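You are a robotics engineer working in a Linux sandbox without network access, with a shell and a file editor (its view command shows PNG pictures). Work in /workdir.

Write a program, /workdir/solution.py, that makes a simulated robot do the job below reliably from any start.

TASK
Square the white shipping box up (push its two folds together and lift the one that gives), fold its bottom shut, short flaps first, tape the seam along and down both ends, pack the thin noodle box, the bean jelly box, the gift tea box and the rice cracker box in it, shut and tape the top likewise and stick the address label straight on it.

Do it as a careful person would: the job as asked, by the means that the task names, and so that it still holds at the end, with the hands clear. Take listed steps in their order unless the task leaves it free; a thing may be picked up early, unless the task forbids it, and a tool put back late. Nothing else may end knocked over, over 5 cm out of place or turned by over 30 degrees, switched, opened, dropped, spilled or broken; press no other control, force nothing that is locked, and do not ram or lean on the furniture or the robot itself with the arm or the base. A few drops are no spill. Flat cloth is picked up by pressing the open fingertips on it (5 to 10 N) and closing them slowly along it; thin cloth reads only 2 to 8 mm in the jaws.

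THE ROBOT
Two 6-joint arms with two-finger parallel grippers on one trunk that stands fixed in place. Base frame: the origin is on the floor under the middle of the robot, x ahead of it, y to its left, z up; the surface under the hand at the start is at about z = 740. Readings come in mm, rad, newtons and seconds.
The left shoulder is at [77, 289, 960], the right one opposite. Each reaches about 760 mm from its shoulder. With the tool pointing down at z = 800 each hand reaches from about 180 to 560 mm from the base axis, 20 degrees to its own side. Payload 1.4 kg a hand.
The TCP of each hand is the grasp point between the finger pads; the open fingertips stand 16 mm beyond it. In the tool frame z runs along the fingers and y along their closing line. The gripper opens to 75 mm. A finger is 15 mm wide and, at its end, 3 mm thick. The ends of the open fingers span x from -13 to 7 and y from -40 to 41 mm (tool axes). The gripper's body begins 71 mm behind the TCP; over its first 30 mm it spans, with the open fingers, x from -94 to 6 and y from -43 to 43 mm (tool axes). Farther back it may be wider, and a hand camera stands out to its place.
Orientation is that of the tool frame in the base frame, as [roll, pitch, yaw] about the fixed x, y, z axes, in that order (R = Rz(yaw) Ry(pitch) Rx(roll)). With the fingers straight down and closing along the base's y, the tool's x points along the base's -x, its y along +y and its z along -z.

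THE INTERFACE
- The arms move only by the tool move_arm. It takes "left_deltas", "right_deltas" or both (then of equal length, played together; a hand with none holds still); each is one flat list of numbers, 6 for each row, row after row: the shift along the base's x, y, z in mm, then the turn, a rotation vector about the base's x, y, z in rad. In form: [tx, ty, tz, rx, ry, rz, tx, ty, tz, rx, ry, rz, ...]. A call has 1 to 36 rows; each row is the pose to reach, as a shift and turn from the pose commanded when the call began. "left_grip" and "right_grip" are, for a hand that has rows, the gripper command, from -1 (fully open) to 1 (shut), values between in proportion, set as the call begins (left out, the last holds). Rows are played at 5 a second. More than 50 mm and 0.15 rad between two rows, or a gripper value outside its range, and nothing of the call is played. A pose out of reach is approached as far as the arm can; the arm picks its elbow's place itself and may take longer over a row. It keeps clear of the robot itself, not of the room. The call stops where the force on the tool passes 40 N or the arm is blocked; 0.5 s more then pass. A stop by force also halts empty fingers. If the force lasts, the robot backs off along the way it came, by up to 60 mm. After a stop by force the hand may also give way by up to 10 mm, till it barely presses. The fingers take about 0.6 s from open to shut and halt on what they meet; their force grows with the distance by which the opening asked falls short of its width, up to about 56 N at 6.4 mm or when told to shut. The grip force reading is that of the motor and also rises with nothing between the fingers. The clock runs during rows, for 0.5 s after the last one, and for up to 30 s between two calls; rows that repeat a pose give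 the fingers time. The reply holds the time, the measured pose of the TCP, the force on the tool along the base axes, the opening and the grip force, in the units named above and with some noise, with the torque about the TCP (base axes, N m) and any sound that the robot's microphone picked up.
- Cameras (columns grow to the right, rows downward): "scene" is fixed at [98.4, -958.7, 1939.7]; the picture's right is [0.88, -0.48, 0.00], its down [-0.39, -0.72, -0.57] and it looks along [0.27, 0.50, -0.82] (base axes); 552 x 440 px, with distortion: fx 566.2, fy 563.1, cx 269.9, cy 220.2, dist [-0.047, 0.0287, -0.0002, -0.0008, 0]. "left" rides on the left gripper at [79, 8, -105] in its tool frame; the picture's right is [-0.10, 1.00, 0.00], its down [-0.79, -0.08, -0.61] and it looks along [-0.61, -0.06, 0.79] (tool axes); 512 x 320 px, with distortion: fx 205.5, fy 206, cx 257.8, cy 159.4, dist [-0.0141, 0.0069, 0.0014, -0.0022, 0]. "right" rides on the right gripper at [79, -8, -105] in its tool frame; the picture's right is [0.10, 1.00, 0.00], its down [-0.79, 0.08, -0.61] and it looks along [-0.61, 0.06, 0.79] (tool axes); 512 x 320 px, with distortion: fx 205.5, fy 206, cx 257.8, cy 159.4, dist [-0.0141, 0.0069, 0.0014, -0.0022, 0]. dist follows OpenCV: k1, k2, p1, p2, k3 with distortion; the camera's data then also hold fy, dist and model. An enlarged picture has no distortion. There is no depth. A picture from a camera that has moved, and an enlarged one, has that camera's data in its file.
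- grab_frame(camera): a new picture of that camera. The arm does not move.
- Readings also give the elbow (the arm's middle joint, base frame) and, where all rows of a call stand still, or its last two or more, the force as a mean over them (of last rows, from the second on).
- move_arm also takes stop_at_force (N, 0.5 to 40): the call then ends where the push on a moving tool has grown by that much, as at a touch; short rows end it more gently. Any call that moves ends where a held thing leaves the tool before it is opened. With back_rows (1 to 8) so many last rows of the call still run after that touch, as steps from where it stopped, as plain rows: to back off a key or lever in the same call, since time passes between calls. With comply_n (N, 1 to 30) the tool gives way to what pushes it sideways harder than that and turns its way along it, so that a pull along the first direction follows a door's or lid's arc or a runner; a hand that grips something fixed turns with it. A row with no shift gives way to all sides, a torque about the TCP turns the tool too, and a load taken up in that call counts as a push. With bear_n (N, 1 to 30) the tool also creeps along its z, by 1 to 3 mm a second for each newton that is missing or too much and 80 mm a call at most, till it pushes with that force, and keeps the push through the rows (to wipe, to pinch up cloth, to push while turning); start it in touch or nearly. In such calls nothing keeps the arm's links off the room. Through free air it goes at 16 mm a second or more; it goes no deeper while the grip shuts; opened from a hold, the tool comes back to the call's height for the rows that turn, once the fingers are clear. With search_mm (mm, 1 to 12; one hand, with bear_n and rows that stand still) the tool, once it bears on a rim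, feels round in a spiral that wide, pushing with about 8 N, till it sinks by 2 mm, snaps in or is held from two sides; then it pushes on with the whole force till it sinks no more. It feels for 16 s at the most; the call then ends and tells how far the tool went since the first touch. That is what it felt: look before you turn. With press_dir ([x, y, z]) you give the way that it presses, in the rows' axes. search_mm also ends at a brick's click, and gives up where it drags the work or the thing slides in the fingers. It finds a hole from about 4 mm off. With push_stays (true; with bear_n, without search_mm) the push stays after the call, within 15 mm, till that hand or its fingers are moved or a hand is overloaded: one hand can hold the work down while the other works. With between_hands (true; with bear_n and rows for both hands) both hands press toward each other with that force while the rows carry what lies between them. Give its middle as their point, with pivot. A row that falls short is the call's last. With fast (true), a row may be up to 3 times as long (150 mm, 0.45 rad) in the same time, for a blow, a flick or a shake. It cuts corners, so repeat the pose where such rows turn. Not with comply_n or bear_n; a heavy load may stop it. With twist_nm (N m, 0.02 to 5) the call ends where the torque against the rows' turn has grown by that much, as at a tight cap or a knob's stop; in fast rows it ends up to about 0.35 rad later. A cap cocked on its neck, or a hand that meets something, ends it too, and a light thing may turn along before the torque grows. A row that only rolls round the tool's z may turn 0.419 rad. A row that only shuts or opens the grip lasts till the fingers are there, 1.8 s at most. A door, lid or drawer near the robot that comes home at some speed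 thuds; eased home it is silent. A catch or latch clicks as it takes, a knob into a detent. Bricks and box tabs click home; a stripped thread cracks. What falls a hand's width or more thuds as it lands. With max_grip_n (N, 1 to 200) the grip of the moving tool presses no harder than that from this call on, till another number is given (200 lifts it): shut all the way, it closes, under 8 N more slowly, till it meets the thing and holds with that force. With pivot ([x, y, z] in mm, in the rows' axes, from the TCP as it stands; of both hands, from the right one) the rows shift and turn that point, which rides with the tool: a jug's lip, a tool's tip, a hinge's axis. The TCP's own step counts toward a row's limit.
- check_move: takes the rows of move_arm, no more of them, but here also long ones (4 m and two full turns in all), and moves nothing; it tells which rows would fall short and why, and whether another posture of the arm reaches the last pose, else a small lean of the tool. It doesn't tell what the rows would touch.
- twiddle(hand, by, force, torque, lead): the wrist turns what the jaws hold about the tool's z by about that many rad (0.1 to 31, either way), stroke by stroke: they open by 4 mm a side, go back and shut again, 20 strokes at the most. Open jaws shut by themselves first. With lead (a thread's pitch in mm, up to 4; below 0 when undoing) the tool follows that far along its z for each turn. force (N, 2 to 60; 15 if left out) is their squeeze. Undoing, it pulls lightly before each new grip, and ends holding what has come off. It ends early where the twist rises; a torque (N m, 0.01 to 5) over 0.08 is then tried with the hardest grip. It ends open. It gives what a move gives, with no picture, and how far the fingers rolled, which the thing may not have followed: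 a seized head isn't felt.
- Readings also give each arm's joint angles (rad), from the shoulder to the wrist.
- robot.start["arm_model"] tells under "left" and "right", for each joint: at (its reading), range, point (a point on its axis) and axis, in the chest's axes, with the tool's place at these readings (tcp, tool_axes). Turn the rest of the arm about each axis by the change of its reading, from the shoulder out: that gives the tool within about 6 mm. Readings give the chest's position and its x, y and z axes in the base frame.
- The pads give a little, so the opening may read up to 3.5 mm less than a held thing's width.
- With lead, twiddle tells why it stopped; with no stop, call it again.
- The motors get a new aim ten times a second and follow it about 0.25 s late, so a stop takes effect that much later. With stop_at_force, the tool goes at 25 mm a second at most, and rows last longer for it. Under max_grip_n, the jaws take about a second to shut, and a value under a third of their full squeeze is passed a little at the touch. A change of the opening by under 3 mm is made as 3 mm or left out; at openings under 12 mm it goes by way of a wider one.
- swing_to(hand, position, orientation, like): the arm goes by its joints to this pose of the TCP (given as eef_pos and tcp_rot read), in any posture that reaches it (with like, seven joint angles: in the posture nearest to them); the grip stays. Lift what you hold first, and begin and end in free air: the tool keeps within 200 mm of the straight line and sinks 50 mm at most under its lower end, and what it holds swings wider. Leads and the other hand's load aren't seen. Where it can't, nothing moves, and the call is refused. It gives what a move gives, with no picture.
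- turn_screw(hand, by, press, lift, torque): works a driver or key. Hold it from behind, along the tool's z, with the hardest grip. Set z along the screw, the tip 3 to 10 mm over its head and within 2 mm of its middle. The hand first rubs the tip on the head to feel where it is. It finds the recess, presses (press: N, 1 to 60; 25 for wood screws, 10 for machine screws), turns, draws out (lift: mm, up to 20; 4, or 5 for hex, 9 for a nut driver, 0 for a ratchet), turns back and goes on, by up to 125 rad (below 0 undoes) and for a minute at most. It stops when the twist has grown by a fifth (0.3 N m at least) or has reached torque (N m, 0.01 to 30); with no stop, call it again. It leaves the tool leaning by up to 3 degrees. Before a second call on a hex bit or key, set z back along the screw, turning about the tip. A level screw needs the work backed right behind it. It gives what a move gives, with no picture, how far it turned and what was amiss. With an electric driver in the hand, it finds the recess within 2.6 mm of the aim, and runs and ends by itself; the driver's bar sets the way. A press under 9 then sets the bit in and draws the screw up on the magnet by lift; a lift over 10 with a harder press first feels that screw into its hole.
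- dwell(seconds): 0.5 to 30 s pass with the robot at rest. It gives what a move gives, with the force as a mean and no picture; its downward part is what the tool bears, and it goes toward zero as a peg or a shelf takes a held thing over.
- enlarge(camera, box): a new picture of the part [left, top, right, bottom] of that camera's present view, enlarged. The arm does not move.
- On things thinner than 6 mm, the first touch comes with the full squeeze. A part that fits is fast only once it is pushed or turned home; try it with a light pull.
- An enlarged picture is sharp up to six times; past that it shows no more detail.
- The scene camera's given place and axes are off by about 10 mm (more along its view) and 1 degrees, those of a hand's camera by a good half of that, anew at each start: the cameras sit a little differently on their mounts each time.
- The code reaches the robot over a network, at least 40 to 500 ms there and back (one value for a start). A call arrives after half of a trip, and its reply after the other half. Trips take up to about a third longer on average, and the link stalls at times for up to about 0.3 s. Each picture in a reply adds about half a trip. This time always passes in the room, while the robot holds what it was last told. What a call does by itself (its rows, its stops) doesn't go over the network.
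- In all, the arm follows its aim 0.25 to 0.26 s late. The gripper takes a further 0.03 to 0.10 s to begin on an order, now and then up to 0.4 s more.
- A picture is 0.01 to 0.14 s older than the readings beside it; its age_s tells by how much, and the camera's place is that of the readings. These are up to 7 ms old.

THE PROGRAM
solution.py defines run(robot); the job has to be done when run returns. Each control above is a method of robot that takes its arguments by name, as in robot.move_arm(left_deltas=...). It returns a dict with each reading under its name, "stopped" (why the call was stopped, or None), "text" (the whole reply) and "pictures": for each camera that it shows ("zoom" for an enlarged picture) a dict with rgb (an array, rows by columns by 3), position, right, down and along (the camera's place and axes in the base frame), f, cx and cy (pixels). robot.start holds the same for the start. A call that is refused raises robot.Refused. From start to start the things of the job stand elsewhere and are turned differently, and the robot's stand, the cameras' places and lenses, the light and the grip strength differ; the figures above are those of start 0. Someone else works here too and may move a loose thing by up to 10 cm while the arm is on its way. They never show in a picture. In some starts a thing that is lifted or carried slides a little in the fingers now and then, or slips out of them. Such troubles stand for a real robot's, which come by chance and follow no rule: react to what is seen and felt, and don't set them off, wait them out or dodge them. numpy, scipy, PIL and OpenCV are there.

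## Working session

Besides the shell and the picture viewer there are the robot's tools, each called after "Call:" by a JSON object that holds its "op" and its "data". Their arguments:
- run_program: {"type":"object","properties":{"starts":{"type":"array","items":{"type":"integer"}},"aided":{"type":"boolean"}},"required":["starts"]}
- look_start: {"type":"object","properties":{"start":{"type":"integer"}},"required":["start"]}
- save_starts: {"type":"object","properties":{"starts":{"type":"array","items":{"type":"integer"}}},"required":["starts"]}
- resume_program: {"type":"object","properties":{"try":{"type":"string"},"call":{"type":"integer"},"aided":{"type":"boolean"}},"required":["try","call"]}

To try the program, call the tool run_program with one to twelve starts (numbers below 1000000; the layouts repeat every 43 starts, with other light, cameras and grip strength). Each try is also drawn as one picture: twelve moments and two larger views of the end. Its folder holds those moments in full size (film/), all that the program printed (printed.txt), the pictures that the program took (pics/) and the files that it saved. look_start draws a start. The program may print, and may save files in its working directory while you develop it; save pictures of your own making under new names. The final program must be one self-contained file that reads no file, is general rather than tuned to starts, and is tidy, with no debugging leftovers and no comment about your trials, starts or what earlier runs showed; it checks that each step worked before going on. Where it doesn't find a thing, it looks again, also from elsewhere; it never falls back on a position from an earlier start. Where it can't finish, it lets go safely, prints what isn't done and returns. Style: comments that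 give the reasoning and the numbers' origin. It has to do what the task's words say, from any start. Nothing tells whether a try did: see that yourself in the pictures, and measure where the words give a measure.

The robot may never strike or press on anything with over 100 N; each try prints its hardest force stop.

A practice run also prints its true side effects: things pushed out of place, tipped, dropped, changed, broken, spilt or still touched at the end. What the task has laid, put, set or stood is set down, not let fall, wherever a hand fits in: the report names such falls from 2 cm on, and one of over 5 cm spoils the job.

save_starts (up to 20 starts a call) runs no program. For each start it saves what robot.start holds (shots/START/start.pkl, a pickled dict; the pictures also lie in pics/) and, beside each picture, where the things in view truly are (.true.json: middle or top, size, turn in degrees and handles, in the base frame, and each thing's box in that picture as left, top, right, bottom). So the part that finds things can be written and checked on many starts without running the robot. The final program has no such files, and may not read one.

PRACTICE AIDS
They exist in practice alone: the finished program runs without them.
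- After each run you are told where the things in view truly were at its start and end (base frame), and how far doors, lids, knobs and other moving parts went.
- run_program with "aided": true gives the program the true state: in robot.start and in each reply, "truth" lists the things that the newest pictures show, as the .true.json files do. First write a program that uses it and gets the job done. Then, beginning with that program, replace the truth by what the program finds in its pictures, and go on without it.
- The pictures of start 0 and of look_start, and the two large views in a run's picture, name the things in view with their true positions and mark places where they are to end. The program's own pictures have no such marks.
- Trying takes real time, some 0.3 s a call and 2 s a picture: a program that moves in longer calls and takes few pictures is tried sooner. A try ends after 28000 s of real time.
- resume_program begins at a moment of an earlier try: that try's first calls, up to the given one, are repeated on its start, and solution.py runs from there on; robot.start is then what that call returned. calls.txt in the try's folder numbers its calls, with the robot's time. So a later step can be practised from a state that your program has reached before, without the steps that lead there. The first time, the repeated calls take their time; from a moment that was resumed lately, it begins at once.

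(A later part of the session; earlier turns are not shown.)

Call:
{"op": "run_program", "data": {"starts": [0,4,7,9,11,14], "aided": true}}

```text
start 0: the program ran to its end; ended at 279 s after 135 calls; force stops 0; side effects: none; picture: runs/065_start0/film.png
truly, at the start (base frame, mm): white shipping box middle [407.0, -203.0, 742.0], turned -99.0 degrees; thin noodle box middle [559.0, 148.0, 754.0], turned -15.0 degrees; white shipping box inside top [363.0, -196.0, 828.0], turned -99.0 degrees; bean jelly box middle [393.0, -26.0, 755.0], turned -8.0 degrees; gift tea box middle [407.0, 55.0, 760.0], turned -1.0 degrees; rice cracker box middle [396.0, 154.0, 760.0], turned -90.0 degrees; address label middle [597.0, -10.0, 815.0], turned -67.0 degrees; white shipping box left bottom flap middle [324.0, -154.0, 749.0], turned to 0.0 degrees (shut 90.0, open 0.0); white shipping box front bottom flap middle [315.0, -188.0, 742.0], turned to 0.0 degrees (shut 90.0, open 0.0); white shipping box left wall middle [413.0, -168.0, 749.0], turned to 2.0 degrees (shut 90.0, open 0.0); white shipping box back bottom flap middle [287.0, -355.0, 752.0], turned to 0.0 degrees (shut 90.0, open 0.0); white shipping box back wall middle [380.0, -371.0, 752.0], turned to 178.0 degrees (shut 90.0, open 0.0); white shipping box left top flap middle [502.0, -183.0, 749.0], turned to 0.0 degrees (shut 90.0, open 0.0); white shipping box front top flap middle [500.0, -218.0, 742.0], turned to 0.0 degrees (shut 90.0, open 0.0); white shipping box right bottom flap middle [285.0, -391.0, 745.0], turned to -0.0 degrees (shut 90.0, open 0.0); white shipping box right wall middle [374.0, -405.0, 745.0], turned to 2.0 degrees (shut 90.0, open 0.0)
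truly, at the end (base frame, mm): white shipping box middle [412.0, -253.0, 742.0], turned -99.0 degrees; thin noodle box middle [559.0, 148.0, 754.0], turned -15.0 degrees; white shipping box inside top [368.0, -246.0, 828.0], turned -99.0 degrees; bean jelly box middle [393.0, -26.0, 755.0], turned -8.0 degrees; gift tea box middle [407.0, 55.0, 760.0], turned -1.0 degrees; rice cracker box middle [396.0, 154.0, 760.0], turned -90.0 degrees; address label middle [597.0, -10.0, 815.0], turned -67.0 degrees; white shipping box back wall middle [386.0, -421.0, 752.0], turned to 178.0 degrees (shut 90.0, open 0.0); white shipping box left wall middle [417.0, -219.0, 749.0], turned to 2.0 degrees (shut 90.0, open 0.0); white shipping box back bottom flap middle [293.0, -407.0, 752.0], turned to 0.0 degrees (shut 90.0, open 0.0); white shipping box right wall middle [380.0, -456.0, 745.0], turned to 2.0 degrees (shut 90.0, open 0.0); white shipping box back top flap middle [478.0, -436.0, 752.0], turned to 0.0 degrees (shut 90.0, open 0.0); white shipping box front bottom flap middle [319.0, -239.0, 742.0], turned to 0.0 degrees (shut 90.0, open 0.0); white shipping box front top flap middle [505.0, -268.0, 742.0], turned to 0.0 degrees (shut 90.0, open 0.0); white shipping box left bottom flap middle [328.0, -205.0, 749.0], turned to 0.0 degrees (shut 90.0, open 0.0); white shipping box left top flap middle [506.0, -233.0, 749.0], turned to 0.0 degrees (shut 90.0, open 0.0)
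truly, parts that move: white shipping box left bottom flap turns from 90 (shut) to 0 (open) degrees: 0 at the start, 0 to 0 on the way, 0 at the end; white shipping box front bottom flap turns from 90 (shut) to 0 (open) degrees: 0 at the start, 0 to 0 on the way, 0 at the end; white shipping box left wall turns from 90 (shut) to 0 (open) degrees: 2 at the start, 2 to 2 on the way, 2 at the end; white shipping box back bottom flap turns from 90 (shut) to 0 (open) degrees: 0 at the start, 0 to 0 on the way, 0 at the end; white shipping box back wall turns from 90 (shut) to 0 (open) degrees: 178 at the start, 178 to 178 on the way, 178 at the end; white shipping box left top flap turns from 90 (shut) to 0 (open) degrees: 0 at the start, 0 to 0 on the way, 0 at the end; white shipping box front top flap turns from 90 (shut) to 0 (open) degrees: 0 at the start, 0 to 0 on the way, 0 at the end; white shipping box right bottom flap turns from 90 (shut) to 0 (open) degrees: -0 at the start, -0 to -0 on the way, -0 at the end
/workdir/src/vision.py:183: RuntimeWarning: overflow encountered in square
  match = np.maximum(1 - (distances[(direction, *view.index(pixels))] / slack) ** 2, 0)

start 4: the program ran to its end; ended at 268 s after 136 calls; force stops 0; side effects: none; picture: runs/065_start4/film.png
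truly, at the start (base frame, mm): white shipping box middle [461.0, -236.0, 742.0], turned -78.0 degrees; thin noodle box middle [654.0, 105.0, 754.0], turned 172.0 degrees; white shipping box inside top [417.0, -245.0, 828.0], turned -78.0 degrees; bean jelly box middle [566.0, 243.0, 755.0], turned -169.0 degrees; gift tea box middle [514.0, -11.0, 760.0], turned -47.0 degrees; rice cracker box middle [389.0, -20.0, 760.0], turned 130.0 degrees; address label middle [675.0, -54.0, 815.0], turned -74.0 degrees; white shipping box left bottom flap middle [365.0, -220.0, 749.0], turned to 0.0 degrees (shut 90.0, open 0.0); white shipping box front bottom flap middle [369.0, -255.0, 742.0], turned to 0.0 degrees (shut 90.0, open 0.0); white shipping box left wall middle [453.0, -201.0, 749.0], turned to 2.0 degrees (shut 90.0, open 0.0); white shipping box left top flap middle [541.0, -183.0, 749.0], turned to 0.0 degrees (shut 90.0, open 0.0); white shipping box front top flap middle [552.0, -216.0, 742.0], turned to 0.0 degrees (shut 90.0, open 0.0); white shipping box back bottom flap middle [404.0, -421.0, 752.0], turned to 0.0 degrees (shut 90.0, open 0.0); white shipping box back wall middle [496.0, -402.0, 752.0], turned to 178.0 degrees (shut 90.0, open 0.0); label feeder middle [700.0, -47.0, 777.0], turned -74.0 degrees
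truly, at the end (base frame, mm): white shipping box middle [434.0, -257.0, 742.0], turned -86.0 degrees; thin noodle box middle [654.0, 105.0, 754.0], turned 172.0 degrees; white shipping box inside top [390.0, -260.0, 828.0], turned -86.0 degrees; bean jelly box middle [566.0, 243.0, 755.0], turned -169.0 degrees; gift tea box middle [514.0, -11.0, 760.0], turned -47.0 degrees; rice cracker box middle [389.0, -20.0, 760.0], turned 130.0 degrees; address label middle [675.0, -54.0, 815.0], turned -74.0 degrees; white shipping box left wall middle [432.0, -222.0, 749.0], turned to 2.0 degrees (shut 90.0, open 0.0); white shipping box left bottom flap middle [342.0, -229.0, 749.0], turned to 0.0 degrees (shut 90.0, open 0.0); white shipping box left top flap middle [522.0, -216.0, 749.0], turned to 0.0 degrees (shut 90.0, open 0.0); white shipping box right bottom flap middle [359.0, -468.0, 745.0], turned to -0.0 degrees (shut 90.0, open 0.0); white shipping box front bottom flap middle [341.0, -264.0, 742.0], turned to 0.0 degrees (shut 90.0, open 0.0); blue tape gun middle [317.0, -744.0, 769.0], turned 3.0 degrees; white shipping box front top flap middle [528.0, -251.0, 742.0], turned to 0.0 degrees (shut 90.0, open 0.0); white shipping box back wall middle [446.0, -427.0, 752.0], turned to 178.0 degrees (shut 90.0, open 0.0); white shipping box back bottom flap middle [353.0, -433.0, 752.0], turned to 0.0 degrees (shut 90.0, open 0.0)
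truly, parts that move: white shipping box left bottom flap turns from 90 (shut) to 0 (open) degrees: 0 at the start, 0 to 0 on the way, 0 at the end; white shipping box front bottom flap turns from 90 (shut) to 0 (open) degrees: 0 at the start, 0 to 0 on the way, 0 at the end; white shipping box left wall turns from 90 (shut) to 0 (open) degrees: 2 at the start, 2 to 2 on the way, 2 at the end; white shipping box left top flap turns from 90 (shut) to 0 (open) degrees: 0 at the start, 0 to 0 on the way, 0 at the end; white shipping box front top flap turns from 90 (shut) to 0 (open) degrees: 0 at the start, 0 to 0 on the way, 0 at the end; white shipping box back bottom flap turns from 90 (shut) to 0 (open) degrees: 0 at the start, 0 to 0 on the way, 0 at the end; white shipping box back wall turns from 90 (shut) to 0 (open) degrees: 178 at the start, 178 to 178 on the way, 178 at the end; white shipping box back top flap turns from 90 (shut) to 0 (open) degrees: 0 at the start, 0 to 0 on the way, 0 at the end
/workdir/src/vision.py:183: RuntimeWarning: overflow encountered in square
  match = np.maximum(1 - (distances[(direction, *view.index(pixels))] / slack) ** 2, 0)

start 7: the program ran to its end; ended at 543 s after 266 calls; force stops 0; side effects: gift carton is still touched; picture: runs/065_start7/film.png
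truly, at the start (base frame, mm): white shipping box middle [457.0, -307.0, 742.0], turned -68.0 degrees; thin noodle box middle [522.0, 159.0, 754.0], turned -94.0 degrees; white shipping box inside top [416.0, -324.0, 828.0], turned -68.0 degrees; bean jelly box middle [450.0, -38.0, 755.0], turned 62.0 degrees; gift tea box middle [414.0, 150.0, 760.0], turned -7.0 degrees; rice cracker box middle [359.0, 34.0, 760.0], turned -89.0 degrees; address label middle [617.0, -22.0, 815.0], turned -90.0 degrees; white shipping box left bottom flap middle [361.0, -308.0, 749.0], turned to 0.0 degrees (shut 90.0, open 0.0); white shipping box front bottom flap middle [370.0, -342.0, 742.0], turned to 0.0 degrees (shut 90.0, open 0.0); white shipping box left wall middle [444.0, -275.0, 749.0], turned to 2.0 degrees (shut 90.0, open 0.0); white shipping box left top flap middle [528.0, -241.0, 749.0], turned to 0.0 degrees (shut 90.0, open 0.0); white shipping box front top flap middle [544.0, -273.0, 742.0], turned to 0.0 degrees (shut 90.0, open 0.0); white shipping box back bottom flap middle [433.0, -500.0, 752.0], turned to 0.0 degrees (shut 90.0, open 0.0); white shipping box back wall middle [520.0, -465.0, 752.0], turned to 178.0 degrees (shut 90.0, open 0.0); white shipping box back top flap middle [607.0, -430.0, 752.0], turned to 0.0 degrees (shut 90.0, open 0.0)
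truly, at the end (base frame, mm): white shipping box middle [165.0, -332.0, 847.0], turned -90.0 degrees; thin noodle box middle [522.0, 159.0, 754.0], turned -94.0 degrees; white shipping box inside top [232.0, -332.0, 918.0], turned -90.0 degrees; bean jelly box middle [450.0, -38.0, 755.0], turned 62.0 degrees; rice cracker box middle [359.0, 34.0, 760.0], turned -89.0 degrees; address label middle [617.0, -22.0, 815.0], turned -90.0 degrees; white shipping box right bottom flap middle [208.0, -499.0, 952.0], turned to -27.7 degrees (shut 90.0, open 0.0); white shipping box back bottom flap middle [302.0, -384.0, 993.0], turned to -16.3 degrees (shut 90.0, open 0.0); white shipping box right wall middle [243.0, -480.0, 874.0], turned to 72.0 degrees (shut 90.0, open 0.0); white shipping box back wall middle [321.0, -384.0, 902.0], turned to 108.0 degrees (shut 90.0, open 0.0); white shipping box right top flap middle [272.0, -480.0, 789.0], turned to -0.2 degrees (shut 90.0, open 0.0); white shipping box back top flap middle [351.0, -384.0, 813.0], turned to 1.3 degrees (shut 90.0, open 0.0); blue tape gun middle [289.0, -732.0, 769.0], turned 3.0 degrees; white shipping box front bottom flap middle [135.0, -332.0, 936.0], turned to 1.3 degrees (shut 90.0, open 0.0); white shipping box left bottom flap middle [214.0, -237.0, 960.0], turned to 1.1 degrees (shut 90.0, open 0.0); white shipping box left wall middle [244.0, -236.0, 875.0], turned to 72.0 degrees (shut 90.0, open 0.0)
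truly, parts that move: white shipping box left bottom flap turns from 90 (shut) to 0 (open) degrees: 0 at the start, 0 to 13.7 on the way, 1.1 at the end; white shipping box front bottom flap turns from 90 (shut) to 0 (open) degrees: 0 at the start, -1.3 to 1.4 on the way, 1.3 at the end; white shipping box left wall turns from 90 (shut) to 0 (open) degrees: 2 at the start, 2 to 135 on the way, 72 at the end; white shipping box left top flap turns from 90 (shut) to 0 (open) degrees: 0 at the start, 0 to 0.9 on the way, 0.9 at the end; white shipping box front top flap turns from 90 (shut) to 0 (open) degrees: 0 at the start, 0 to 1.2 on the way, 1.2 at the end; white shipping box back bottom flap turns from 90 (shut) to 0 (open) degrees: 0 at the start, -48.3 to 0.2 on the way, -16.3 at the end; white shipping box back wall turns from 90 (shut) to 0 (open) degrees: 178 at the start, 45 to 178 on the way, 108 at the end; white shipping box back top flap turns from 90 (shut) to 0 (open) degrees: 0 at the start, -3.3 to 10.5 on the way, 1.3 at the end
/workdir/src/vision.py:183: RuntimeWarning: overflow encountered in square
  match = np.maximum(1 - (distances[(direction, *view.index(pixels))] / slack) ** 2, 0)

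start 9: the program ran to its end; ended at 285 s after 136 calls; force stops 0; side effects: none; picture: runs/065_start9/film.png
truly, at the start (base frame, mm): thin noodle box middle [551.0, 170.0, 754.0], turned -151.0 degrees; white shipping box inside top [370.0, -297.0, 828.0], turned -59.0 degrees; bean jelly box middle [376.0, -35.0, 755.0], turned -1.0 degrees; gift tea box middle [414.0, 69.0, 760.0], turned -98.0 degrees; rice cracker box middle [425.0, 187.0, 760.0], turned 93.0 degrees; address label middle [575.0, 29.0, 815.0], turned -121.0 degrees; white shipping box left bottom flap middle [313.0, -291.0, 749.0], turned to 0.0 degrees (shut 90.0, open 0.0); white shipping box left wall middle [391.0, -244.0, 749.0], turned to 2.0 degrees (shut 90.0, open 0.0); white shipping box front bottom flap middle [328.0, -323.0, 742.0], turned to 0.0 degrees (shut 90.0, open 0.0); white shipping box left top flap middle [468.0, -198.0, 749.0], turned to 0.0 degrees (shut 90.0, open 0.0); white shipping box front top flap middle [489.0, -226.0, 742.0], turned to 0.0 degrees (shut 90.0, open 0.0); white shipping box back bottom flap middle [415.0, -469.0, 752.0], turned to 0.0 degrees (shut 90.0, open 0.0); white shipping box back wall middle [496.0, -420.0, 752.0], turned to 178.0 degrees (shut 90.0, open 0.0); white shipping box right bottom flap middle [437.0, -497.0, 745.0], turned to -0.0 degrees (shut 90.0, open 0.0); white shipping box back top flap middle [576.0, -372.0, 752.0], turned to 0.0 degrees (shut 90.0, open 0.0); label feeder middle [597.0, 16.0, 777.0], turned -121.0 degrees
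truly, at the end (base frame, mm): white shipping box middle [408.0, -236.0, 742.0], turned -92.0 degrees; thin noodle box middle [551.0, 170.0, 754.0], turned -151.0 degrees; white shipping box inside top [363.0, -234.0, 828.0], turned -92.0 degrees; bean jelly box middle [376.0, -35.0, 755.0], turned -1.0 degrees; gift tea box middle [414.0, 69.0, 760.0], turned -98.0 degrees; rice cracker box middle [425.0, 187.0, 760.0], turned 93.0 degrees; address label middle [575.0, 29.0, 815.0], turned -121.0 degrees; white shipping box left wall middle [409.0, -201.0, 749.0], turned to 2.0 degrees (shut 90.0, open 0.0); white shipping box right wall middle [400.0, -441.0, 745.0], turned to 2.0 degrees (shut 90.0, open 0.0); white shipping box left bottom flap middle [319.0, -197.0, 749.0], turned to 0.0 degrees (shut 90.0, open 0.0); white shipping box left top flap middle [499.0, -204.0, 749.0], turned to 0.0 degrees (shut 90.0, open 0.0); white shipping box back wall middle [401.0, -406.0, 752.0], turned to 178.0 degrees (shut 90.0, open 0.0); white shipping box right bottom flap middle [310.0, -437.0, 745.0], turned to -0.0 degrees (shut 90.0, open 0.0); white shipping box front bottom flap middle [314.0, -232.0, 742.0], turned to 0.0 degrees (shut 90.0, open 0.0); blue tape gun middle [296.0, -720.0, 769.0], turned 2.0 degrees; white shipping box back top flap middle [495.0, -409.0, 752.0], turned to 0.0 degrees (shut 90.0, open 0.0)
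truly, parts that move: white shipping box left bottom flap turns from 90 (shut) to 0 (open) degrees: 0 at the start, 0 to 0 on the way, 0 at the end; white shipping box left wall turns from 90 (shut) to 0 (open) degrees: 2 at the start, 2 to 2 on the way, 2 at the end; white shipping box front bottom flap turns from 90 (shut) to 0 (open) degrees: 0 at the start, 0 to 0 on the way, 0 at the end; white shipping box left top flap turns from 90 (shut) to 0 (open) degrees: 0 at the start, 0 to 0 on the way, 0 at the end; white shipping box front top flap turns from 90 (shut) to 0 (open) degrees: 0 at the start, 0 to 0 on the way, 0 at the end; white shipping box back bottom flap turns from 90 (shut) to 0 (open) degrees: 0 at the start, 0 to 0 on the way, 0 at the end; white shipping box back wall turns from 90 (shut) to 0 (open) degrees: 178 at the start, 178 to 178 on the way, 178 at the end; white shipping box right bottom flap turns from 90 (shut) to 0 (open) degrees: -0 at the start, -0 to -0 on the way, -0 at the end
/workdir/src/vision.py:183: RuntimeWarning: overflow encountered in square
  match = np.maximum(1 - (distances[(direction, *view.index(pixels))] / slack) ** 2, 0)

start 11: the program ran to its end; ended at 565 s after 269 calls; force stops 0; side effects: none; picture: runs/065_start11/film.png
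truly, at the start (base frame, mm): white shipping box middle [307.0, -112.0, 742.0], turned -90.0 degrees; thin noodle box middle [395.0, 262.0, 754.0], turned -92.0 degrees; white shipping box inside top [263.0, -112.0, 828.0], turned -90.0 degrees; bean jelly box middle [299.0, 49.0, 755.0], turned -3.0 degrees; gift tea box middle [325.0, 127.0, 760.0], turned -168.0 degrees; rice cracker box middle [238.0, 310.0, 760.0], turned 134.0 degrees; address label middle [513.0, 44.0, 815.0], turned -78.0 degrees; white shipping box left wall middle [307.0, -77.0, 749.0], turned to 2.0 degrees (shut 90.0, open 0.0); white shipping box left top flap middle [397.0, -77.0, 749.0], turned to 0.0 degrees (shut 90.0, open 0.0); white shipping box front top flap middle [401.0, -112.0, 742.0], turned to 0.0 degrees (shut 90.0, open 0.0); white shipping box left bottom flap middle [217.0, -77.0, 749.0], turned to 0.0 degrees (shut 90.0, open 0.0); white shipping box front bottom flap middle [213.0, -112.0, 742.0], turned to 0.0 degrees (shut 90.0, open 0.0); white shipping box back wall middle [308.0, -282.0, 752.0], turned to 178.0 degrees (shut 90.0, open 0.0); white shipping box back top flap middle [401.0, -282.0, 752.0], turned to 0.0 degrees (shut 90.0, open 0.0); white shipping box back bottom flap middle [214.0, -282.0, 752.0], turned to 0.0 degrees (shut 90.0, open 0.0); white shipping box right wall middle [308.0, -317.0, 745.0], turned to 2.0 degrees (shut 90.0, open 0.0)
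truly, at the end (base frame, mm): white shipping box middle [413.0, -230.0, 859.0], turned 2.0 degrees; thin noodle box middle [395.0, 262.0, 754.0], turned -92.0 degrees; white shipping box inside top [498.0, -272.0, 881.0], turned 2.0 degrees; bean jelly box middle [299.0, 49.0, 755.0], turned -3.0 degrees; gift tea box middle [325.0, 127.0, 760.0], turned -168.0 degrees; rice cracker box middle [238.0, 310.0, 760.0], turned 134.0 degrees; address label middle [513.0, 44.0, 815.0], turned -78.0 degrees; white shipping box left bottom flap middle [473.0, -318.0, 979.0], turned to -0.8 degrees (shut 90.0, open 0.0); white shipping box front bottom flap middle [425.0, -322.0, 862.0], turned to 12.8 degrees (shut 90.0, open 0.0); blue tape gun middle [262.0, -725.0, 769.0], turned -3.0 degrees; white shipping box left wall middle [470.0, -228.0, 978.0], turned to 75.8 degrees (shut 90.0, open 0.0); white shipping box back bottom flap middle [589.0, -319.0, 861.0], turned to -0.0 degrees (shut 90.0, open 0.0); white shipping box right bottom flap middle [531.0, -317.0, 743.0], turned to 1.1 degrees (shut 90.0, open 0.0); white shipping box left top flap middle [468.0, -138.0, 978.0], turned to 0.9 degrees (shut 90.0, open 0.0); white shipping box back wall middle [586.0, -225.0, 861.0], turned to 104.2 degrees (shut 90.0, open 0.0)
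truly, parts that move: white shipping box left wall turns from 90 (shut) to 0 (open) degrees: 2 at the start, 2 to 135 on the way, 75.8 at the end; white shipping box left top flap turns from 90 (shut) to 0 (open) degrees: 0 at the start, 0 to 3.8 on the way, 0.9 at the end; white shipping box front top flap turns from 90 (shut) to 0 (open) degrees: 0 at the start, 0 to 1.3 on the way, 0.6 at the end; white shipping box left bottom flap turns from 90 (shut) to 0 (open) degrees: 0 at the start, -8.6 to 1.3 on the way, -0.8 at the end; white shipping box front bottom flap turns from 90 (shut) to 0 (open) degrees: 0 at the start, -3.1 to 34.8 on the way, 12.8 at the end; white shipping box back wall turns from 90 (shut) to 0 (open) degrees: 178 at the start, 45 to 178 on the way, 104.2 at the end; white shipping box back top flap turns from 90 (shut) to 0 (open) degrees: 0 at the start, 0 to 8.4 on the way, 0.8 at the end; white shipping box back bottom flap turns from 90 (shut) to 0 (open) degrees: 0 at the start, -8.2 to 0.5 on the way, -0 at the end
/workdir/src/vision.py:183: RuntimeWarning: overflow encountered in square
  match = np.maximum(1 - (distances[(direction, *view.index(pixels))] / slack) ** 2, 0)

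start 14: the program ran to its end; ended at 421 s after 186 calls; force stops 0; side effects: none; picture: runs/065_start14/film.png
truly, at the start (base frame, mm): thin noodle box middle [431.0, 194.0, 754.0], turned -46.0 degrees; white shipping box inside top [429.0, -257.0, 828.0], turned -73.0 degrees; bean jelly box middle [429.0, -35.0, 755.0], turned 17.0 degrees; gift tea box middle [476.0, 62.0, 760.0], turned 159.0 degrees; rice cracker box middle [596.0, 232.0, 760.0], turned -65.0 degrees; address label middle [678.0, -18.0, 815.0], turned -63.0 degrees; white shipping box left bottom flap middle [376.0, -237.0, 749.0], turned to 0.0 degrees (shut 90.0, open 0.0); white shipping box front bottom flap middle [382.0, -272.0, 742.0], turned to 0.0 degrees (shut 90.0, open 0.0); white shipping box left wall middle [461.0, -211.0, 749.0], turned to 2.0 degrees (shut 90.0, open 0.0); white shipping box left top flap middle [547.0, -184.0, 749.0], turned to 0.0 degrees (shut 90.0, open 0.0); white shipping box front top flap middle [562.0, -216.0, 742.0], turned to 0.0 degrees (shut 90.0, open 0.0); white shipping box back bottom flap middle [433.0, -434.0, 752.0], turned to 0.0 degrees (shut 90.0, open 0.0); white shipping box back wall middle [522.0, -406.0, 752.0], turned to 178.0 degrees (shut 90.0, open 0.0)
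truly, at the end (base frame, mm): white shipping box middle [437.0, -264.0, 742.0], turned -88.0 degrees; thin noodle box middle [431.0, 194.0, 754.0], turned -46.0 degrees; white shipping box inside top [393.0, -265.0, 828.0], turned -88.0 degrees; bean jelly box middle [457.0, -48.0, 755.0], turned 17.0 degrees; gift tea box middle [476.0, 62.0, 760.0], turned 159.0 degrees; rice cracker box middle [596.0, 232.0, 760.0], turned -65.0 degrees; address label middle [678.0, -18.0, 815.0], turned -63.0 degrees; white shipping box left wall middle [436.0, -228.0, 749.0], turned to 2.0 degrees (shut 90.0, open 0.0); blue tape gun middle [322.0, -709.0, 769.0], turned 5.0 degrees; white shipping box left bottom flap middle [346.0, -232.0, 749.0], turned to 0.0 degrees (shut 90.0, open 0.0); white shipping box right wall middle [446.0, -469.0, 745.0], turned to 2.0 degrees (shut 90.0, open 0.0); white shipping box left top flap middle [526.0, -225.0, 749.0], turned to 0.0 degrees (shut 90.0, open 0.0); white shipping box right bottom flap middle [356.0, -472.0, 745.0], turned to -0.0 degrees (shut 90.0, open 0.0); white shipping box front bottom flap middle [344.0, -267.0, 742.0], turned to 0.0 degrees (shut 90.0, open 0.0); white shipping box back wall middle [444.0, -433.0, 752.0], turned to 178.0 degrees (shut 90.0, open 0.0); white shipping box front top flap middle [531.0, -260.0, 742.0], turned to 0.0 degrees (shut 90.0, open 0.0)
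truly, parts that move: white shipping box left bottom flap turns from 90 (shut) to 0 (open) degrees: 0 at the start, 0 to 0 on the way, 0 at the end; white shipping box front bottom flap turns from 90 (shut) to 0 (open) degrees: 0 at the start, 0 to 0 on the way, 0 at the end; white shipping box left wall turns from 90 (shut) to 0 (open) degrees: 2 at the start, 2 to 2 on the way, 2 at the end; white shipping box left top flap turns from 90 (shut) to 0 (open) degrees: 0 at the start, 0 to 0 on the way, 0 at the end; white shipping box front top flap turns from 90 (shut) to 0 (open) degrees: 0 at the start, 0 to 0 on the way, 0 at the end; white shipping box back bottom flap turns from 90 (shut) to 0 (open) degrees: 0 at the start, 0 to 0 on the way, 0 at the end; white shipping box back wall turns from 90 (shut) to 0 (open) degrees: 178 at the start, 178 to 178 on the way, 178 at the end; white shipping box back top flap turns from 90 (shut) to 0 (open) degrees: 0 at the start, 0 to 0 on the way, 0 at the end
/workdir/src/vision.py:183: RuntimeWarning: overflow encountered in square
  match = np.maximum(1 - (distances[(direction, *view.index(pixels))] / slack) ** 2, 0)
```

```bash
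cd /workdir; for n in 0 4 9 14; do echo "--- $n"; grep -v "   check\|   ang\|find the [btgra][^a]" runs/065_start$n/log.txt | sed -n '/== 1/,$p' | cut -c1-190; done
```

```text
--- 0
== 1 making room
[53 96s] shift gun [ 450.7 -657.4    1.9] [ 291.8 -702.9    3. ] [ 0.  0. -1.] 0
[55 123s]    find the tape gun (array([ 450.3, -658.1,    1.4,    0. ]), 36, np.int64(56))
[68 141s]    find the tape gun (array([ 293.3, -703.3,    3.1,    0. ]), 37, np.int64(48))
[68 141s] gun lies [ 293.3 -703.3    3.1]
      true gun ([302, -704, 769], 3, 0) expected  gap 63.7
## checkpoint s1 call 69 t 140.9
== 2 squaring the box
[72 144s]    find the flat carton (array([ 400.4, -203.9,  -99.6,    0. ]), 186, np.int64(188))
[72 144s] flat [ 400.4 -203.9  -99.6] [ 400. -265.  -90.] (22, 0) -6
[79 159s]    find the flat carton (array([ 402.7, -260.4, -102.3,    0. ]), 176, np.int64(178))
[79 159s] flat [ 402.7 -260.4 -102.3] [ 400. -265.  -90.] (32, 25) 11
[89 181s]    find the flat carton (array([ 402.7, -245.7,  -98.9,    0. ]), 177, np.int64(181))
[89 181s] flat [ 402.7 -245.7  -98.9] [ 400. -265.  -90.] (30, 0) 14
[99 202s]    find the flat carton (array([ 403. , -236. ,  -98.5,    0. ]), 177, np.int64(182))
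[99 202s] flat [ 403.  -236.   -98.5] [ 400. -265.  -90.] (30, 0) 6
[109 224s]    find the flat carton (array([ 401.6, -231.1,  -97.5,    0. ]), 173, np.int64(185))
[109 224s] flat [ 401.6 -231.1  -97.5] [ 400. -265.  -90.] (22, 0) 10
[119 245s]    find the flat carton (array([ 400.2, -225.8,  -96.8,    0. ]), 176, np.int64(185))
[119 245s] flat [ 400.2 -225.8  -96.8] [ 400. -265.  -90.] (22, 0) 6
[129 267s]    find the flat carton (array([ 400.7, -216.3,  -96.8,    0. ]), 179, np.int64(186))
[129 267s] flat [ 400.7 -216.3  -96.8] [ 400. -265.  -90.] (22, 0) -1
FAILED squaring the box Trouble('the flat carton does not slide to the working place') square:296 lay_out:244
[133 278s] end
--- 4
== 1 making room
[53 92s] shift gun [ 517.1 -595.    20.9] [ 309.2 -744.2    3. ] [ 0.3  0.  -1. ] 0
[55 119s]    find the tape gun (array([ 537.5, -589. ,   20.7,    0. ]), 46, np.int64(46))
[55 119s] shift gun [ 537.5 -589.    20.7] [ 309.2 -744.2    3. ] [ 0.3  0.  -1. ] 0
[57 121s]    find the tape gun (array([ 538.9, -588.3,   20.7,    0. ]), 42, np.int64(42))
[71 140s]    find the tape gun (array([ 299.7, -745.4,    2.9,    0. ]), 34, np.int64(35))
[71 140s] gun lies [ 299.7 -745.4    2.9]
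      true gun ([317, -744, 769], 3, 0) expected  gap 64.2
## checkpoint s1 call 72 t 140.5
== 2 squaring the box
[75 144s]    find the flat carton (array([ 442.3, -238.9,  -78.3,    0. ]), 204, np.int64(219))
[75 144s] flat [ 442.3 -238.9  -78.3] [ 406. -285.  -90.] (30, 0) 4
[85 165s]    find the flat carton (array([ 443.1, -227.2,  -80.6,    0. ]), 205, np.int64(220))
[85 165s] flat [ 443.1 -227.2  -80.6] [ 406. -285.  -90.] (30, 0) 1
[92 179s]    find the flat carton (array([ 423.6, -270.5,  -79.8,    0. ]), 195, np.int64(209))
[92 179s] flat [ 423.6 -270.5  -79.8] [ 406. -285.  -90.] (30, 0) 12
      true box [ 457.  -349.5  747. ] -79.5
[101 198s]    find the flat carton (array([ 425. , -255.6,  -82.9,    0. ]), 203, np.int64(211))
[101 198s] flat [ 425.  -255.6  -82.9] [ 406. -285.  -90.] (30, 0) 7
      true box [ 453.5 -335.   747. ] -82.6
[110 218s]    find the flat carton (array([ 424.3, -241.6,  -83.8,    0. ]), 203, np.int64(213))
[110 218s] flat [ 424.3 -241.6  -83.8] [ 406. -285.  -90.] (30, 0) 4
[120 239s]    find the flat carton (array([ 424.2, -229.9,  -84.9,    0. ]), 214, np.int64(214))
[120 239s] flat [ 424.2 -229.9  -84.9] [ 406. -285.  -90.] (30, 0) -3
[127 253s]    find the flat carton (array([ 414.1, -275.2,  -83.9,    0. ]), 188, np.int64(206))
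[127 253s] flat [ 414.1 -275.2  -83.9] [ 406. -285.  -90.] (30, 0) 14
      true box [ 442.  -354.5  747. ] -83.3
FAILED squaring the box Trouble('the flat carton does not slide to the working place') square:296 lay_out:244
[134 268s] end
--- 9
== 1 making room
[53 99s] shift gun [ 532.8 -658.1   -2.9] [ 297.7 -716.3    3. ] [ 0.5  0.  -0.9] 0
[55 126s]    find the tape gun (array([ 533.1, -657.1,   -2.1,    0. ]), 35, np.int64(37))
[69 147s]    find the tape gun (array([ 297.3, -719.7,    2.7,    0. ]), 36, np.int64(38))
[69 147s] gun lies [ 297.3 -719.7    2.7]
      true gun ([296, -720, 769], 2, 0) expected  gap 63.2
## checkpoint s1 call 70 t 146.9
== 2 squaring the box
[73 150s]    find the flat carton (array([ 407.5, -273.5,  -58.9,    0. ]), 208, np.int64(209))
[73 150s] flat [ 407.5 -273.5  -58.9] [ 400. -245.  -90.] (22, 0) 19
[83 173s]    find the flat carton (array([ 430.6, -226.3,  -85.1,    0. ]), 223, np.int64(224))
[83 173s] flat [ 430.6 -226.3  -85.1] [ 400. -245.  -90.] (22, 0) 4
[93 196s]    find the flat carton (array([ 431.7, -215.3,  -87.3,    0. ]), 225, np.int64(226))
[93 196s] flat [ 431.7 -215.3  -87.3] [ 400. -265.  -90.] (22, 0) -1
[100 211s]    find the flat carton (array([ 417.1, -258.7,  -87. ,    0. ]), 197, np.int64(197))
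[100 211s] flat [ 417.1 -258.7  -87. ] [ 400. -245.  -90.] (22, 0) 18
[110 232s]    find the flat carton (array([ 416.7, -233.1,  -91.5,    0. ]), 195, np.int64(197))
[110 232s] flat [ 416.7 -233.1  -91.5] [ 400. -245.  -90.] (22, 0) 11
[120 253s]    find the flat carton (array([ 414.9, -222.2,  -91.6,    0. ]), 195, np.int64(195))
[120 253s] flat [ 414.9 -222.2  -91.6] [ 400. -265.  -90.] (22, 0) 1
[127 268s]    find the flat carton (array([ 407.2, -263. ,  -91.5,    0. ]), 181, np.int64(182))
[127 268s] flat [ 407.2 -263.   -91.5] [ 400. -245.  -90.] (30, 0) 11
FAILED squaring the box Trouble('the flat carton does not slide to the working place') square:296 lay_out:244
[134 284s] end
--- 14
== 1 making room
[105 225s] shift gun [ 520.2 -664.3    1.5] [ 319.1 -703.5    6. ] [ 0.5  0.  -0.9] 0
[107 251s]    find the tape gun (array([ 522.5, -663.1,    2. ,    0. ]), 37, np.int64(39))
[121 273s]    find the tape gun (array([ 318.5, -705.4,    5.4,    0. ]), 37, np.int64(40))
[121 273s] gun lies [ 318.5 -705.4    5.4]
      true gun ([322, -709, 769], 5, 0) expected  gap 64.1
## checkpoint s1 call 122 t 272.8
== 2 squaring the box
[125 277s]    find the flat carton (array([ 462.5, -239.2,  -72.4,    0. ]), 210, np.int64(223))
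[125 277s] flat [ 462.5 -239.2  -72.4] [ 412. -265.  -90.] (30, 0) 13
[134 300s]    find the flat carton (array([ 464.3, -223.3,  -77. ,    0. ]), 210, np.int64(224))
[134 300s] flat [ 464.3 -223.3  -77. ] [ 412. -245.  -90.] (22, 0) 11
[144 324s]    find the flat carton (array([ 464.6, -205.5,  -80.6,    0. ]), 216, np.int64(225))
[144 324s] flat [ 464.6 -205.5  -80.6] [ 412. -285.  -90.] (22, 0) -13
[151 340s]    find the flat carton (array([ 438.6, -269.1,  -80.7,    0. ]), 199, np.int64(213))
[151 340s] flat [ 438.6 -269.1  -80.7] [ 412. -285.  -90.] (30, 0) 14
      true box [ 461.  -356.5  747. ] -80.9
[160 362s]    find the flat carton (array([ 440. , -253.6,  -83.7,    0. ]), 212, np.int64(215))
[160 362s] flat [ 440.  -253.6  -83.7] [ 412. -285.  -90.] (30, 0) 5
[170 386s]    find the flat carton (array([ 440. , -241.9,  -84.8,    0. ]), 216, np.int64(217))
[170 386s] flat [ 440.  -241.9  -84.8] [ 412. -285.  -90.] (30, 0) 2
[177 402s]    find the flat carton (array([ 423.5, -274.9,  -83.6,    0. ]), 178, np.int64(209))
[177 402s] flat [ 423.5 -274.9  -83.6] [ 412. -285.  -90.] (30, 0) 16
      true box [ 443.5 -363.5  747. ] -85.0
FAILED squaring the box Trouble('the flat carton does not slide to the working place') square:296 lay_out:244
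[184 420s] end
```

```bash
cd /workdir && for n in 7 11; do echo "--- $n"; grep -v "   check\|find the [btgraf][^a]" runs/065_start$n/log.txt | sed -n '/== 2/,$p' | cut -c1-190; done; grep "slide" runs/065_start0/moves.txt | head -6 | cut -c1-230;  grep "slide" runs/065_start9/moves.txt | head -6 | cut -c1-230; head -12 runs/065_start14/log.txt | cut -c1-150
```

```text
--- 7
== 2 squaring the box
[72 139s] flat [ 470.  -304.5  -67.4] [ 400. -275.  -90.] (30, 0) 4
   ang  backB=0 backT=0 backW=178 frontB=0 leftB=0 leftW=2 rightB=-0 ('box', [457.0, -307.0, 742.0], -68.0, 0)
[82 161s] flat [ 492.4 -263.2  -89.6] [ 400. -275.  -90.] (32, 45) 6
   ang  backB=0 backT=0 backW=178 frontB=-0 rightB=-0 rightT=-0 rightW=2 ('box', [480.0, -265.0, 742.0], -90.0, 0)
[91 182s] flat [ 492.3 -255.4  -95.1] [ 400. -275.  -90.] (38, 45) 6
   ang  backB=0 backT=0 backW=178 rightB=-0 rightT=-0 rightW=2 ('box', [480.0, -257.0, 742.0], -96.0, 0)
[100 203s] flat [ 471.9 -256.7  -95.8] [ 400. -275.  -90.] (32, 45) 3
   ang  backB=0 backT=0 backW=178 frontB=-0 rightB=-0 rightT=-0 rightW=2 ('box', [459.0, -258.0, 742.0], -96.0, 0)
[107 217s] flat [ 427.3 -282.5  -91.1] [ 400. -275.  -90.] (32, 45) 3
   ang  backB=0 backT=0 backW=178 frontB=0 leftB=0 rightB=-0 rightT=-0 rightW=2 ('box', [414.0, -283.0, 742.0], -92.0, 0)
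[114 231s] flat [ 407.3 -289.8  -88.5] [ 400. -275.  -90.] (38, 45) 8
   ang  backB=0 backT=0 backW=178 frontB=0 leftB=0 leftW=2 rightT=-0 rightW=2 ('box', [395.0, -290.0, 742.0], -89.0, 0)
      true box [ 396.  -375.5  747. ] -89.0
[123 250s] flat [ 402.1 -281.   -89.4] [ 400. -275.  -90.] (32, 45) 9
   ang  backB=0 backT=0 backW=178 frontB=0 leftB=0 leftW=2 rightT=-0 rightW=2 ('box', [390.0, -281.0, 742.0], -90.0, 0)
      true box [ 389.5 -366.   747. ] -90.2
[135 266s] crease 752.95 7 -0.71
[139 276s] span 409.09 14.59
   ang  backB=0 backW=148 frontB=0 leftB=0 leftT=0 leftW=32 rightB=-0 rightT=-0 rightW=32 ('box', [390.0, -289.0, 742.0], -89.0, 0)
[144 289s] over
   ang  backB=0 backT=0 backW=45 frontB=0 frontT=0 leftW=135 rightB=-0 rightT=-0 rightW=135 ('box', [388.0, -290.0, 742.0], -88.0, 0)
[147 298s] box ((247, 274, 177), 2)
   ang  backB=0 backT=0 backW=97 frontB=0 frontT=0 rightB=-0 rightT=-0 rightW=83 ('box', [388.0, -290.0, 742.0], -88.0, 0)
[150 298s]    find the carton (array([ 400.4, -287.5,  -86.4,    8.8]), 154, np.int64(241))
## checkpoint s2 call 150 t 298.1
== 3 standing it up
[156 309s] pinch
   ang  backB=0 backW=97 frontB=0 leftB=1 leftT=0 leftW=83 rightB=-0 rightT=-0 rightW=83 ('box', [389.0, -285.0, 742.0], -88.0, 0)
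      true box [ 389.5 -295.   828.5] -88.4
[158 314s] top
   ang  backB=0 backW=97 frontB=0 leftB=1 leftT=0 leftW=83 rightB=-0 rightT=-0 rightW=83 ('box', [313.0, -271.0, 872.0], -91.0, 74)
      true box [ 396. -282.  896.] -90.9
[163 322s] box ((247, 177, 274), 1)
   ang  backB=-0 backT=1 backW=99 frontB=0 frontT=1 rightB=-0 rightT=-0 rightW=81 ('box', [343.0, -273.0, 876.0], -87.0, 90)
[166 322s]    find the carton (array([ 444.3, -278.7,  -85.6,    5.7]), 172, np.int64(276))
## checkpoint s3 call 166 t 321.9
== 4 folding the bottom shut
[166 322s] box ((247, 177, 274), 1)
   ang  backB=-0 backT=1 backW=99 frontB=0 frontT=1 rightB=-0 rightT=-0 rightW=81 ('box', [343.0, -273.0, 876.0], -87.0, 90)
[169 322s]    find the carton (array([ 444. , -286.6,  -85.7,   10.2]), 190, np.int64(275))
[183 363s] bridge [  3.6 -17.4   5.5]
   ang  backB=-8 backT=10 backW=128 frontB=-0 leftB=1 leftW=52 rightB=3 rightT=-4 rightW=52 ('box', [284.0, -294.0, 880.0], -33.0, 92)
[187 373s] long flap -1 19.2 [13.6 12.3 -6.4]
[197 394s] long flap 1 0.0 [0.6 1.4 2.4]
[202 405s] tent
   ang  backB=-21 backT=1 backW=123 leftB=1 leftW=57 rightB=-28 rightT=0 rightW=57 ('box', [164.0, -337.0, 850.0], -90.0, 74)
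[212 431s] pressed [ -57.8  146.5 -148.7]
[212 431s] box ((247, 177, 189.5), 0)
   ang  backB=-21 backW=123 frontT=1 leftB=1 leftT=-0 leftW=57 rightB=-28 rightT=0 rightW=57 ('box', [164.0, -337.0, 850.0], -90.0, 74)
      true box [ 234.5 -383.5  870.5] -90.7
[214 431s]    held None
## checkpoint s4 call 214 t 431.4
== 5 taping the bottom
[216 439s]    find the tape gun (array([ 289. , -731.2,    4.7,    0. ]), 35, np.int64(53))
[224 455s] gun up
   ang  backB=-21 backW=123 frontT=1 leftB=1 leftT=-0 leftW=57 rightB=-28 ('box', [164.0, -337.0, 850.0], -90.0, 74)
      true gun ([450, -587, 1003], 93, 90) expected [ 465.5 -583.3 1005.3] gap 21.8
[245 512s] box ((247, 177, 189.5), 0)
   ang  backB=-16 backT=1 backW=108 frontB=1 leftB=1 rightB=-28 rightT=-0 rightW=72 ('box', [165.0, -332.0, 847.0], -90.0, 71)
[248 512s]    find the carton (array([ 497. , -360.8,  -96.3,    0. ]), 76, np.int64(270))
[251 516s]    find the carton (array([ 589.7, -202.6,  -50.8,    0. ]), 60, np.int64(213))
[264 538s]    find the carton (array([ 276.3, -367.7, -108.1,    0. ]), 53, np.int64(234))
FAILED taping the bottom Trouble('the carton is not to be seen') <lambda>:223 tape:179 find_box:148 find:97
[264 538s] end
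   ang  backB=-16 backT=1 backW=108 frontB=1 leftB=1 rightB=-28 rightT=-0 rightW=72 ('box', [165.0, -332.0, 847.0], -90.0, 71)
--- 11
== 2 squaring the box
[71 146s] flat [ 296.5 -115.9  -90.2] [ 400. -275.  -90.] (22, 0) -13
   ang  backB=0 backT=0 backW=178 rightB=-0 rightT=-0 rightW=2
[78 160s] flat [ 337.4 -169.   -95.8] [ 400. -275.  -90.] (38, 25) 4
   ang  backB=0 backT=0 backW=178 rightB=-0 rightT=-0 rightW=2 ('box', [348.0, -165.0, 742.0], -95.0, 0)
[87 182s] flat [ 347.7 -186.8  -93.5] [ 400. -275.  -90.] (32, 45) 12
   ang  backB=0 backT=0 backW=178 rightB=-0 rightT=-0 rightW=2 ('box', [359.0, -182.0, 742.0], -93.0, 0)
[97 204s] flat [ 370.3 -221.2  -91.8] [ 400. -275.  -90.] (32, 45) 20
   ang  backB=0 backT=0 backW=178 rightB=-0 rightT=-0 rightW=2 ('box', [382.0, -217.0, 742.0], -91.0, 0)
[107 226s] flat [ 374.8 -225.9  -91.3] [ 400. -275.  -90.] (32, 45) 20
   ang  backB=0 backT=0 backW=178 rightB=-0 rightT=-0 rightW=2 ('box', [386.0, -221.0, 742.0], -91.0, 0)
[117 247s] flat [ 376.9 -227.7  -91.1] [ 400. -275.  -90.] (32, 45) 19
   ang  backB=0 backT=0 backW=178 frontB=0 rightB=-0 rightT=-0 rightW=2 ('box', [388.0, -223.0, 742.0], -91.0, 0)
[126 267s] flat [ 399.9 -276.9  -89.7] [ 400. -275.  -90.] (30, 0) 20
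   ang  backB=0 backT=0 backW=178 frontB=0 leftB=0 rightB=-0 rightT=-0 rightW=2 ('box', [411.0, -273.0, 742.0], -89.0, 0)
[136 283s] crease 749.56 5 -0.46
[140 293s] span 406.47 16.21
   ang  backB=0 backW=146 frontT=0 leftB=0 leftT=0 leftW=34 rightB=-0 rightT=-0 rightW=34 ('box', [411.0, -276.0, 742.0], -90.0, 0)
[145 306s] over
   ang  backB=0 backT=0 backW=45 frontB=0 frontT=0 leftW=135 rightB=-0 rightT=-0 rightW=135 ('box', [410.0, -280.0, 742.0], -90.0, 0)
[148 315s] box ((247, 274, 177), 2)
   ang  backB=0 backT=0 backW=96 frontB=0 frontT=0 rightB=-0 rightT=-0 rightW=84 ('box', [409.0, -280.0, 742.0], -90.0, 0)
[151 315s]    find the carton (array([ 398.2, -280.6,  -90.2,    6.7]), 200, np.int64(298))
## checkpoint s2 call 151 t 315.2
== 3 standing it up
[158 328s] pinch
   ang  backB=0 backW=96 frontB=0 leftB=0 leftT=1 leftW=84 rightB=-0 rightT=-0 rightW=84 ('box', [412.0, -273.0, 742.0], -90.0, 0)
      true box [ 412.  -282.   828.5] -89.5
[160 333s] top
   ang  backB=-0 backW=97 frontB=0 leftB=-0 leftT=1 leftW=83 rightB=0 rightT=-0 rightW=83 ('box', [320.0, -266.0, 884.0], -89.0, 92)
      true box [ 406.5 -275.5  880. ] -89.3
[165 342s] box ((247, 177, 274), 1)
   ang  backB=-0 backT=0 backW=97 frontB=0 frontT=1 rightB=0 rightT=-0 rightW=83 ('box', [320.0, -265.0, 876.0], -89.0, 90)
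[168 342s]    find the carton (array([ 395.1, -276.9,  -89.5,    5.7]), 196, np.int64(287))
## checkpoint s3 call 168 t 341.6
== 4 folding the bottom shut
[168 342s] box ((247, 177, 274), 1)
   ang  backB=-0 backT=0 backW=97 frontB=0 frontT=1 rightB=0 rightT=-0 rightW=83 ('box', [320.0, -265.0, 876.0], -89.0, 90)
[171 342s]    find the carton (array([ 396. , -290.5,  -89.2,    8.1]), 200, np.int64(285))
[185 383s] bridge [-1.4 -8.7  2.6]
   ang  backB=-4 backT=8 backW=131 frontB=-0 leftB=1 leftW=49 rightB=2 rightT=-3 rightW=49 ('box', [266.0, -282.0, 879.0], -31.0, 92)
[189 388s] long flap -1 0.0 [4.1 5.1 0.1]
[199 410s] long flap 1 0.0 [-0.2  2.1  4.4]
[204 421s] tent
   ang  backB=0 backT=1 backW=119 frontB=-1 leftB=1 leftW=61 rightB=1 rightW=61 ('box', [253.0, -327.0, 876.0], -46.0, 90)
[214 448s] pressed [ -48.7  149.  -142.6]
[214 448s] box ((247, 177, 189.5), 0)
   ang  backT=1 backW=108 frontB=18 frontT=1 leftB=-3 leftT=1 leftW=72 rightB=0 rightW=72 ('box', [270.0, -332.0, 876.0], -66.0, 90)
      true box [ 357.  -322.5  876. ] -66.3
[216 448s]    held None
## checkpoint s4 call 216 t 448.0
== 5 taping the bottom
[218 456s]    find the tape gun (array([ 247.9, -731.2,   -4.1,    0. ]), 41, np.int64(51))
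[226 472s] gun up
   ang  backT=1 backW=108 frontT=1 leftB=-3 leftT=1 leftW=72 rightB=0 rightW=72 ('box', [270.0, -332.0, 876.0], -66.0, 90)
      true gun ([415, -585, 1003], 91, 90) expected [ 398.2 -586.9 1004.6] gap 21.9
[248 532s] box ((247, 177, 189.5), 0)
   ang  backB=-0 backW=104 frontB=13 leftB=-1 leftT=1 leftW=76 rightB=1 ('box', [413.0, -230.0, 859.0], 2.0, 76)
[251 532s]    find the carton (array([ 522. , -231.8,  -92.8,    0. ]), 92, np.int64(259))
[254 536s]    find the carton (array([ 521.2, -231.6,  -92.4,    0. ]), 89, np.int64(261))
[267 559s]    find the carton (array([ 518.2, -234.7,  -88.5,    0. ]), 239, np.int64(665))
FAILED taping the bottom Trouble('the carton is not to be seen') <lambda>:223 tape:179 find_box:148 find:97
[267 559s] end
   ang  backB=-0 backW=104 frontB=13 leftB=-1 leftT=1 leftW=76 rightB=1 ('box', [413.0, -230.0, 859.0], 2.0, 76)
81 166.3 slide:218 l tip=[ 430.4 -129.7  836.6] d=[-1.   1.   0.7] F=[-2.8  1.8  0.3] g=0.0 r tip=[ 337.  -564.5  837.4] d=[-0.7 -1.8  3.6] F=[ 2.  -3.2  0.8] g=0.0 
82 167.6 slide:219 l tip=[ 431.2 -133.1  763.8] d=[ 0.9 -1.3  5.9] F=[-2.1  2.2  1.7] g=0.0 r tip=[ 337.9 -562.6  762. ] d=[ 0.1 -1.3  3.7] F=[0.1 0.4 2.2] g=0.0 
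83 168.8 slide:220 l tip=[ 432.1 -130.6  748. ] d=[1.5 1.2 5.2] F=[-7.3  6.1  2.2] g=0.0 r tip=[ 339.1 -562.5  746.7] d=[ 0.9 -0.9  3.4] F=[-1.3  0.8  1.4] g=0.0 
84 169.9 slide:221 l tip=[ 429.9 -131.7  742.3] d=[0.9 0.9 4.5] F=[-2.8  3.   2.6] g=0.0 r tip=[ 335.9 -560.8  741.4] d=[ 0.5 -0.9  2.6] F=[-2.9  1.7  0.1] g=0.0 
85 170.8 slide:221 r tip=[ 336.4 -561.6  742.2] d=[-0.7 -1.3  1. ] F=[-0.2  1.6 -1.1] g=0.0 
86 175.7 slide:223 l tip=[ 396.5 -127.8  817.7] d=[-3.4 -0.3 -5.3] F=[-2.3  1.2 -1.4] g=0.0 r tip=[ 400.7 -577.4  819.9] d=[ 0.5  1.9 -3. ] F=[ 0.5 -0.4 -1.6] g=0.0 
75 156.9 slide:218 l tip=[ 337.  -158.5  838. ] d=[-1.4  1.2  2.6] F=[-4.8  5.2 -0.3] g=0.0 r tip=[ 567.7 -544.7  838.4] d=[-2.2 -3.1  2.5] F=[ 9.9 -5.6 -0.3] g=0.0 
76 158.5 slide:219 l tip=[ 339.7 -161.7  762.8] d=[ 0.1 -1.6  4.3] F=[-0.8  0.6  1.2] g=0.0 r tip=[ 569.5 -542.9  762.7] d=[-0.4 -2.5  4.5] F=[ 8.6 -4.2  0.2] g=0.0 
77 159.8 slide:220 l tip=[ 339.7 -161.5  747.4] d=[-0.2 -1.5  4.3] F=[-0.8  0.3  0.4] g=0.0 r tip=[ 569.3 -542.1  747.1] d=[-0.2 -1.4  3.8] F=[-7.7  3.7  3. ] g=0.0 
78 160.8 slide:221 l tip=[ 338.2 -161.2  743.4] d=[-0.6 -2.1  5.1] F=[-0.2  0.1  3.5] g=0.0 r tip=[ 569.3 -542.1  744.2] d=[ 0.3 -2.8  4.7] F=[-4.   1.3  3.5] g=0.0 
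79 161.8 slide:221 r tip=[ 568.8 -542.3  744.1] d=[ 0.8 -3.7  6.2] F=[-0.3 -1.9  1.9] g=0.0 
80 168.6 slide:223 l tip=[ 398.3 -107.   818.7] d=[-2.2 -0.6 -4.3] F=[ 2.7 -2.1 -0.7] g=0.0 r tip=[ 400.1 -558.   819.6] d=[ 0.3  3.9 -3.3] F=[ 1.5 -2.4 -3.3] g=0.0 
== 0 finding the things
[105 225s]    find the tape gun (array([ 520.2, -664.3,    1.5,    0. ]), 147, np.int64(221))
[105 225s]    find the label (array([668.6, -13.1,  27.5,   0. ]), 80, np.int64(158))
[105 225s]    find the thin noodle box (array([420.3, 198. , 134.3,   0. ]), 158, np.int64(169))
[105 225s]    find the bean jelly box (array([419. , -33. ,  17.1,   0. ]), 160, np.int64(177))
[105 225s]    find the gift tea box (array([464.6,  67. , 159.7,   0. ]), 122, np.int64(175))
[105 225s]    find the rice cracker box (array([586.2, 234.6, 114.5,   0. ]), 78, np.int64(134))
## checkpoint s0 call 105 t 225.3
== 1 making room
[105 225s] shift gun [ 520.2 -664.3    1.5] [ 319.1 -703.5    6. ] [ 0.5  0.  -0.9] 0
[107 251s]    find the tape gun (array([ 522.5, -663.1,    2. ,    0. ]), 37, np.int64(39))
[121 273s]    find the tape gun (array([ 318.5, -705.4,    5.4,    0. ]), 37, np.int64(40))
```

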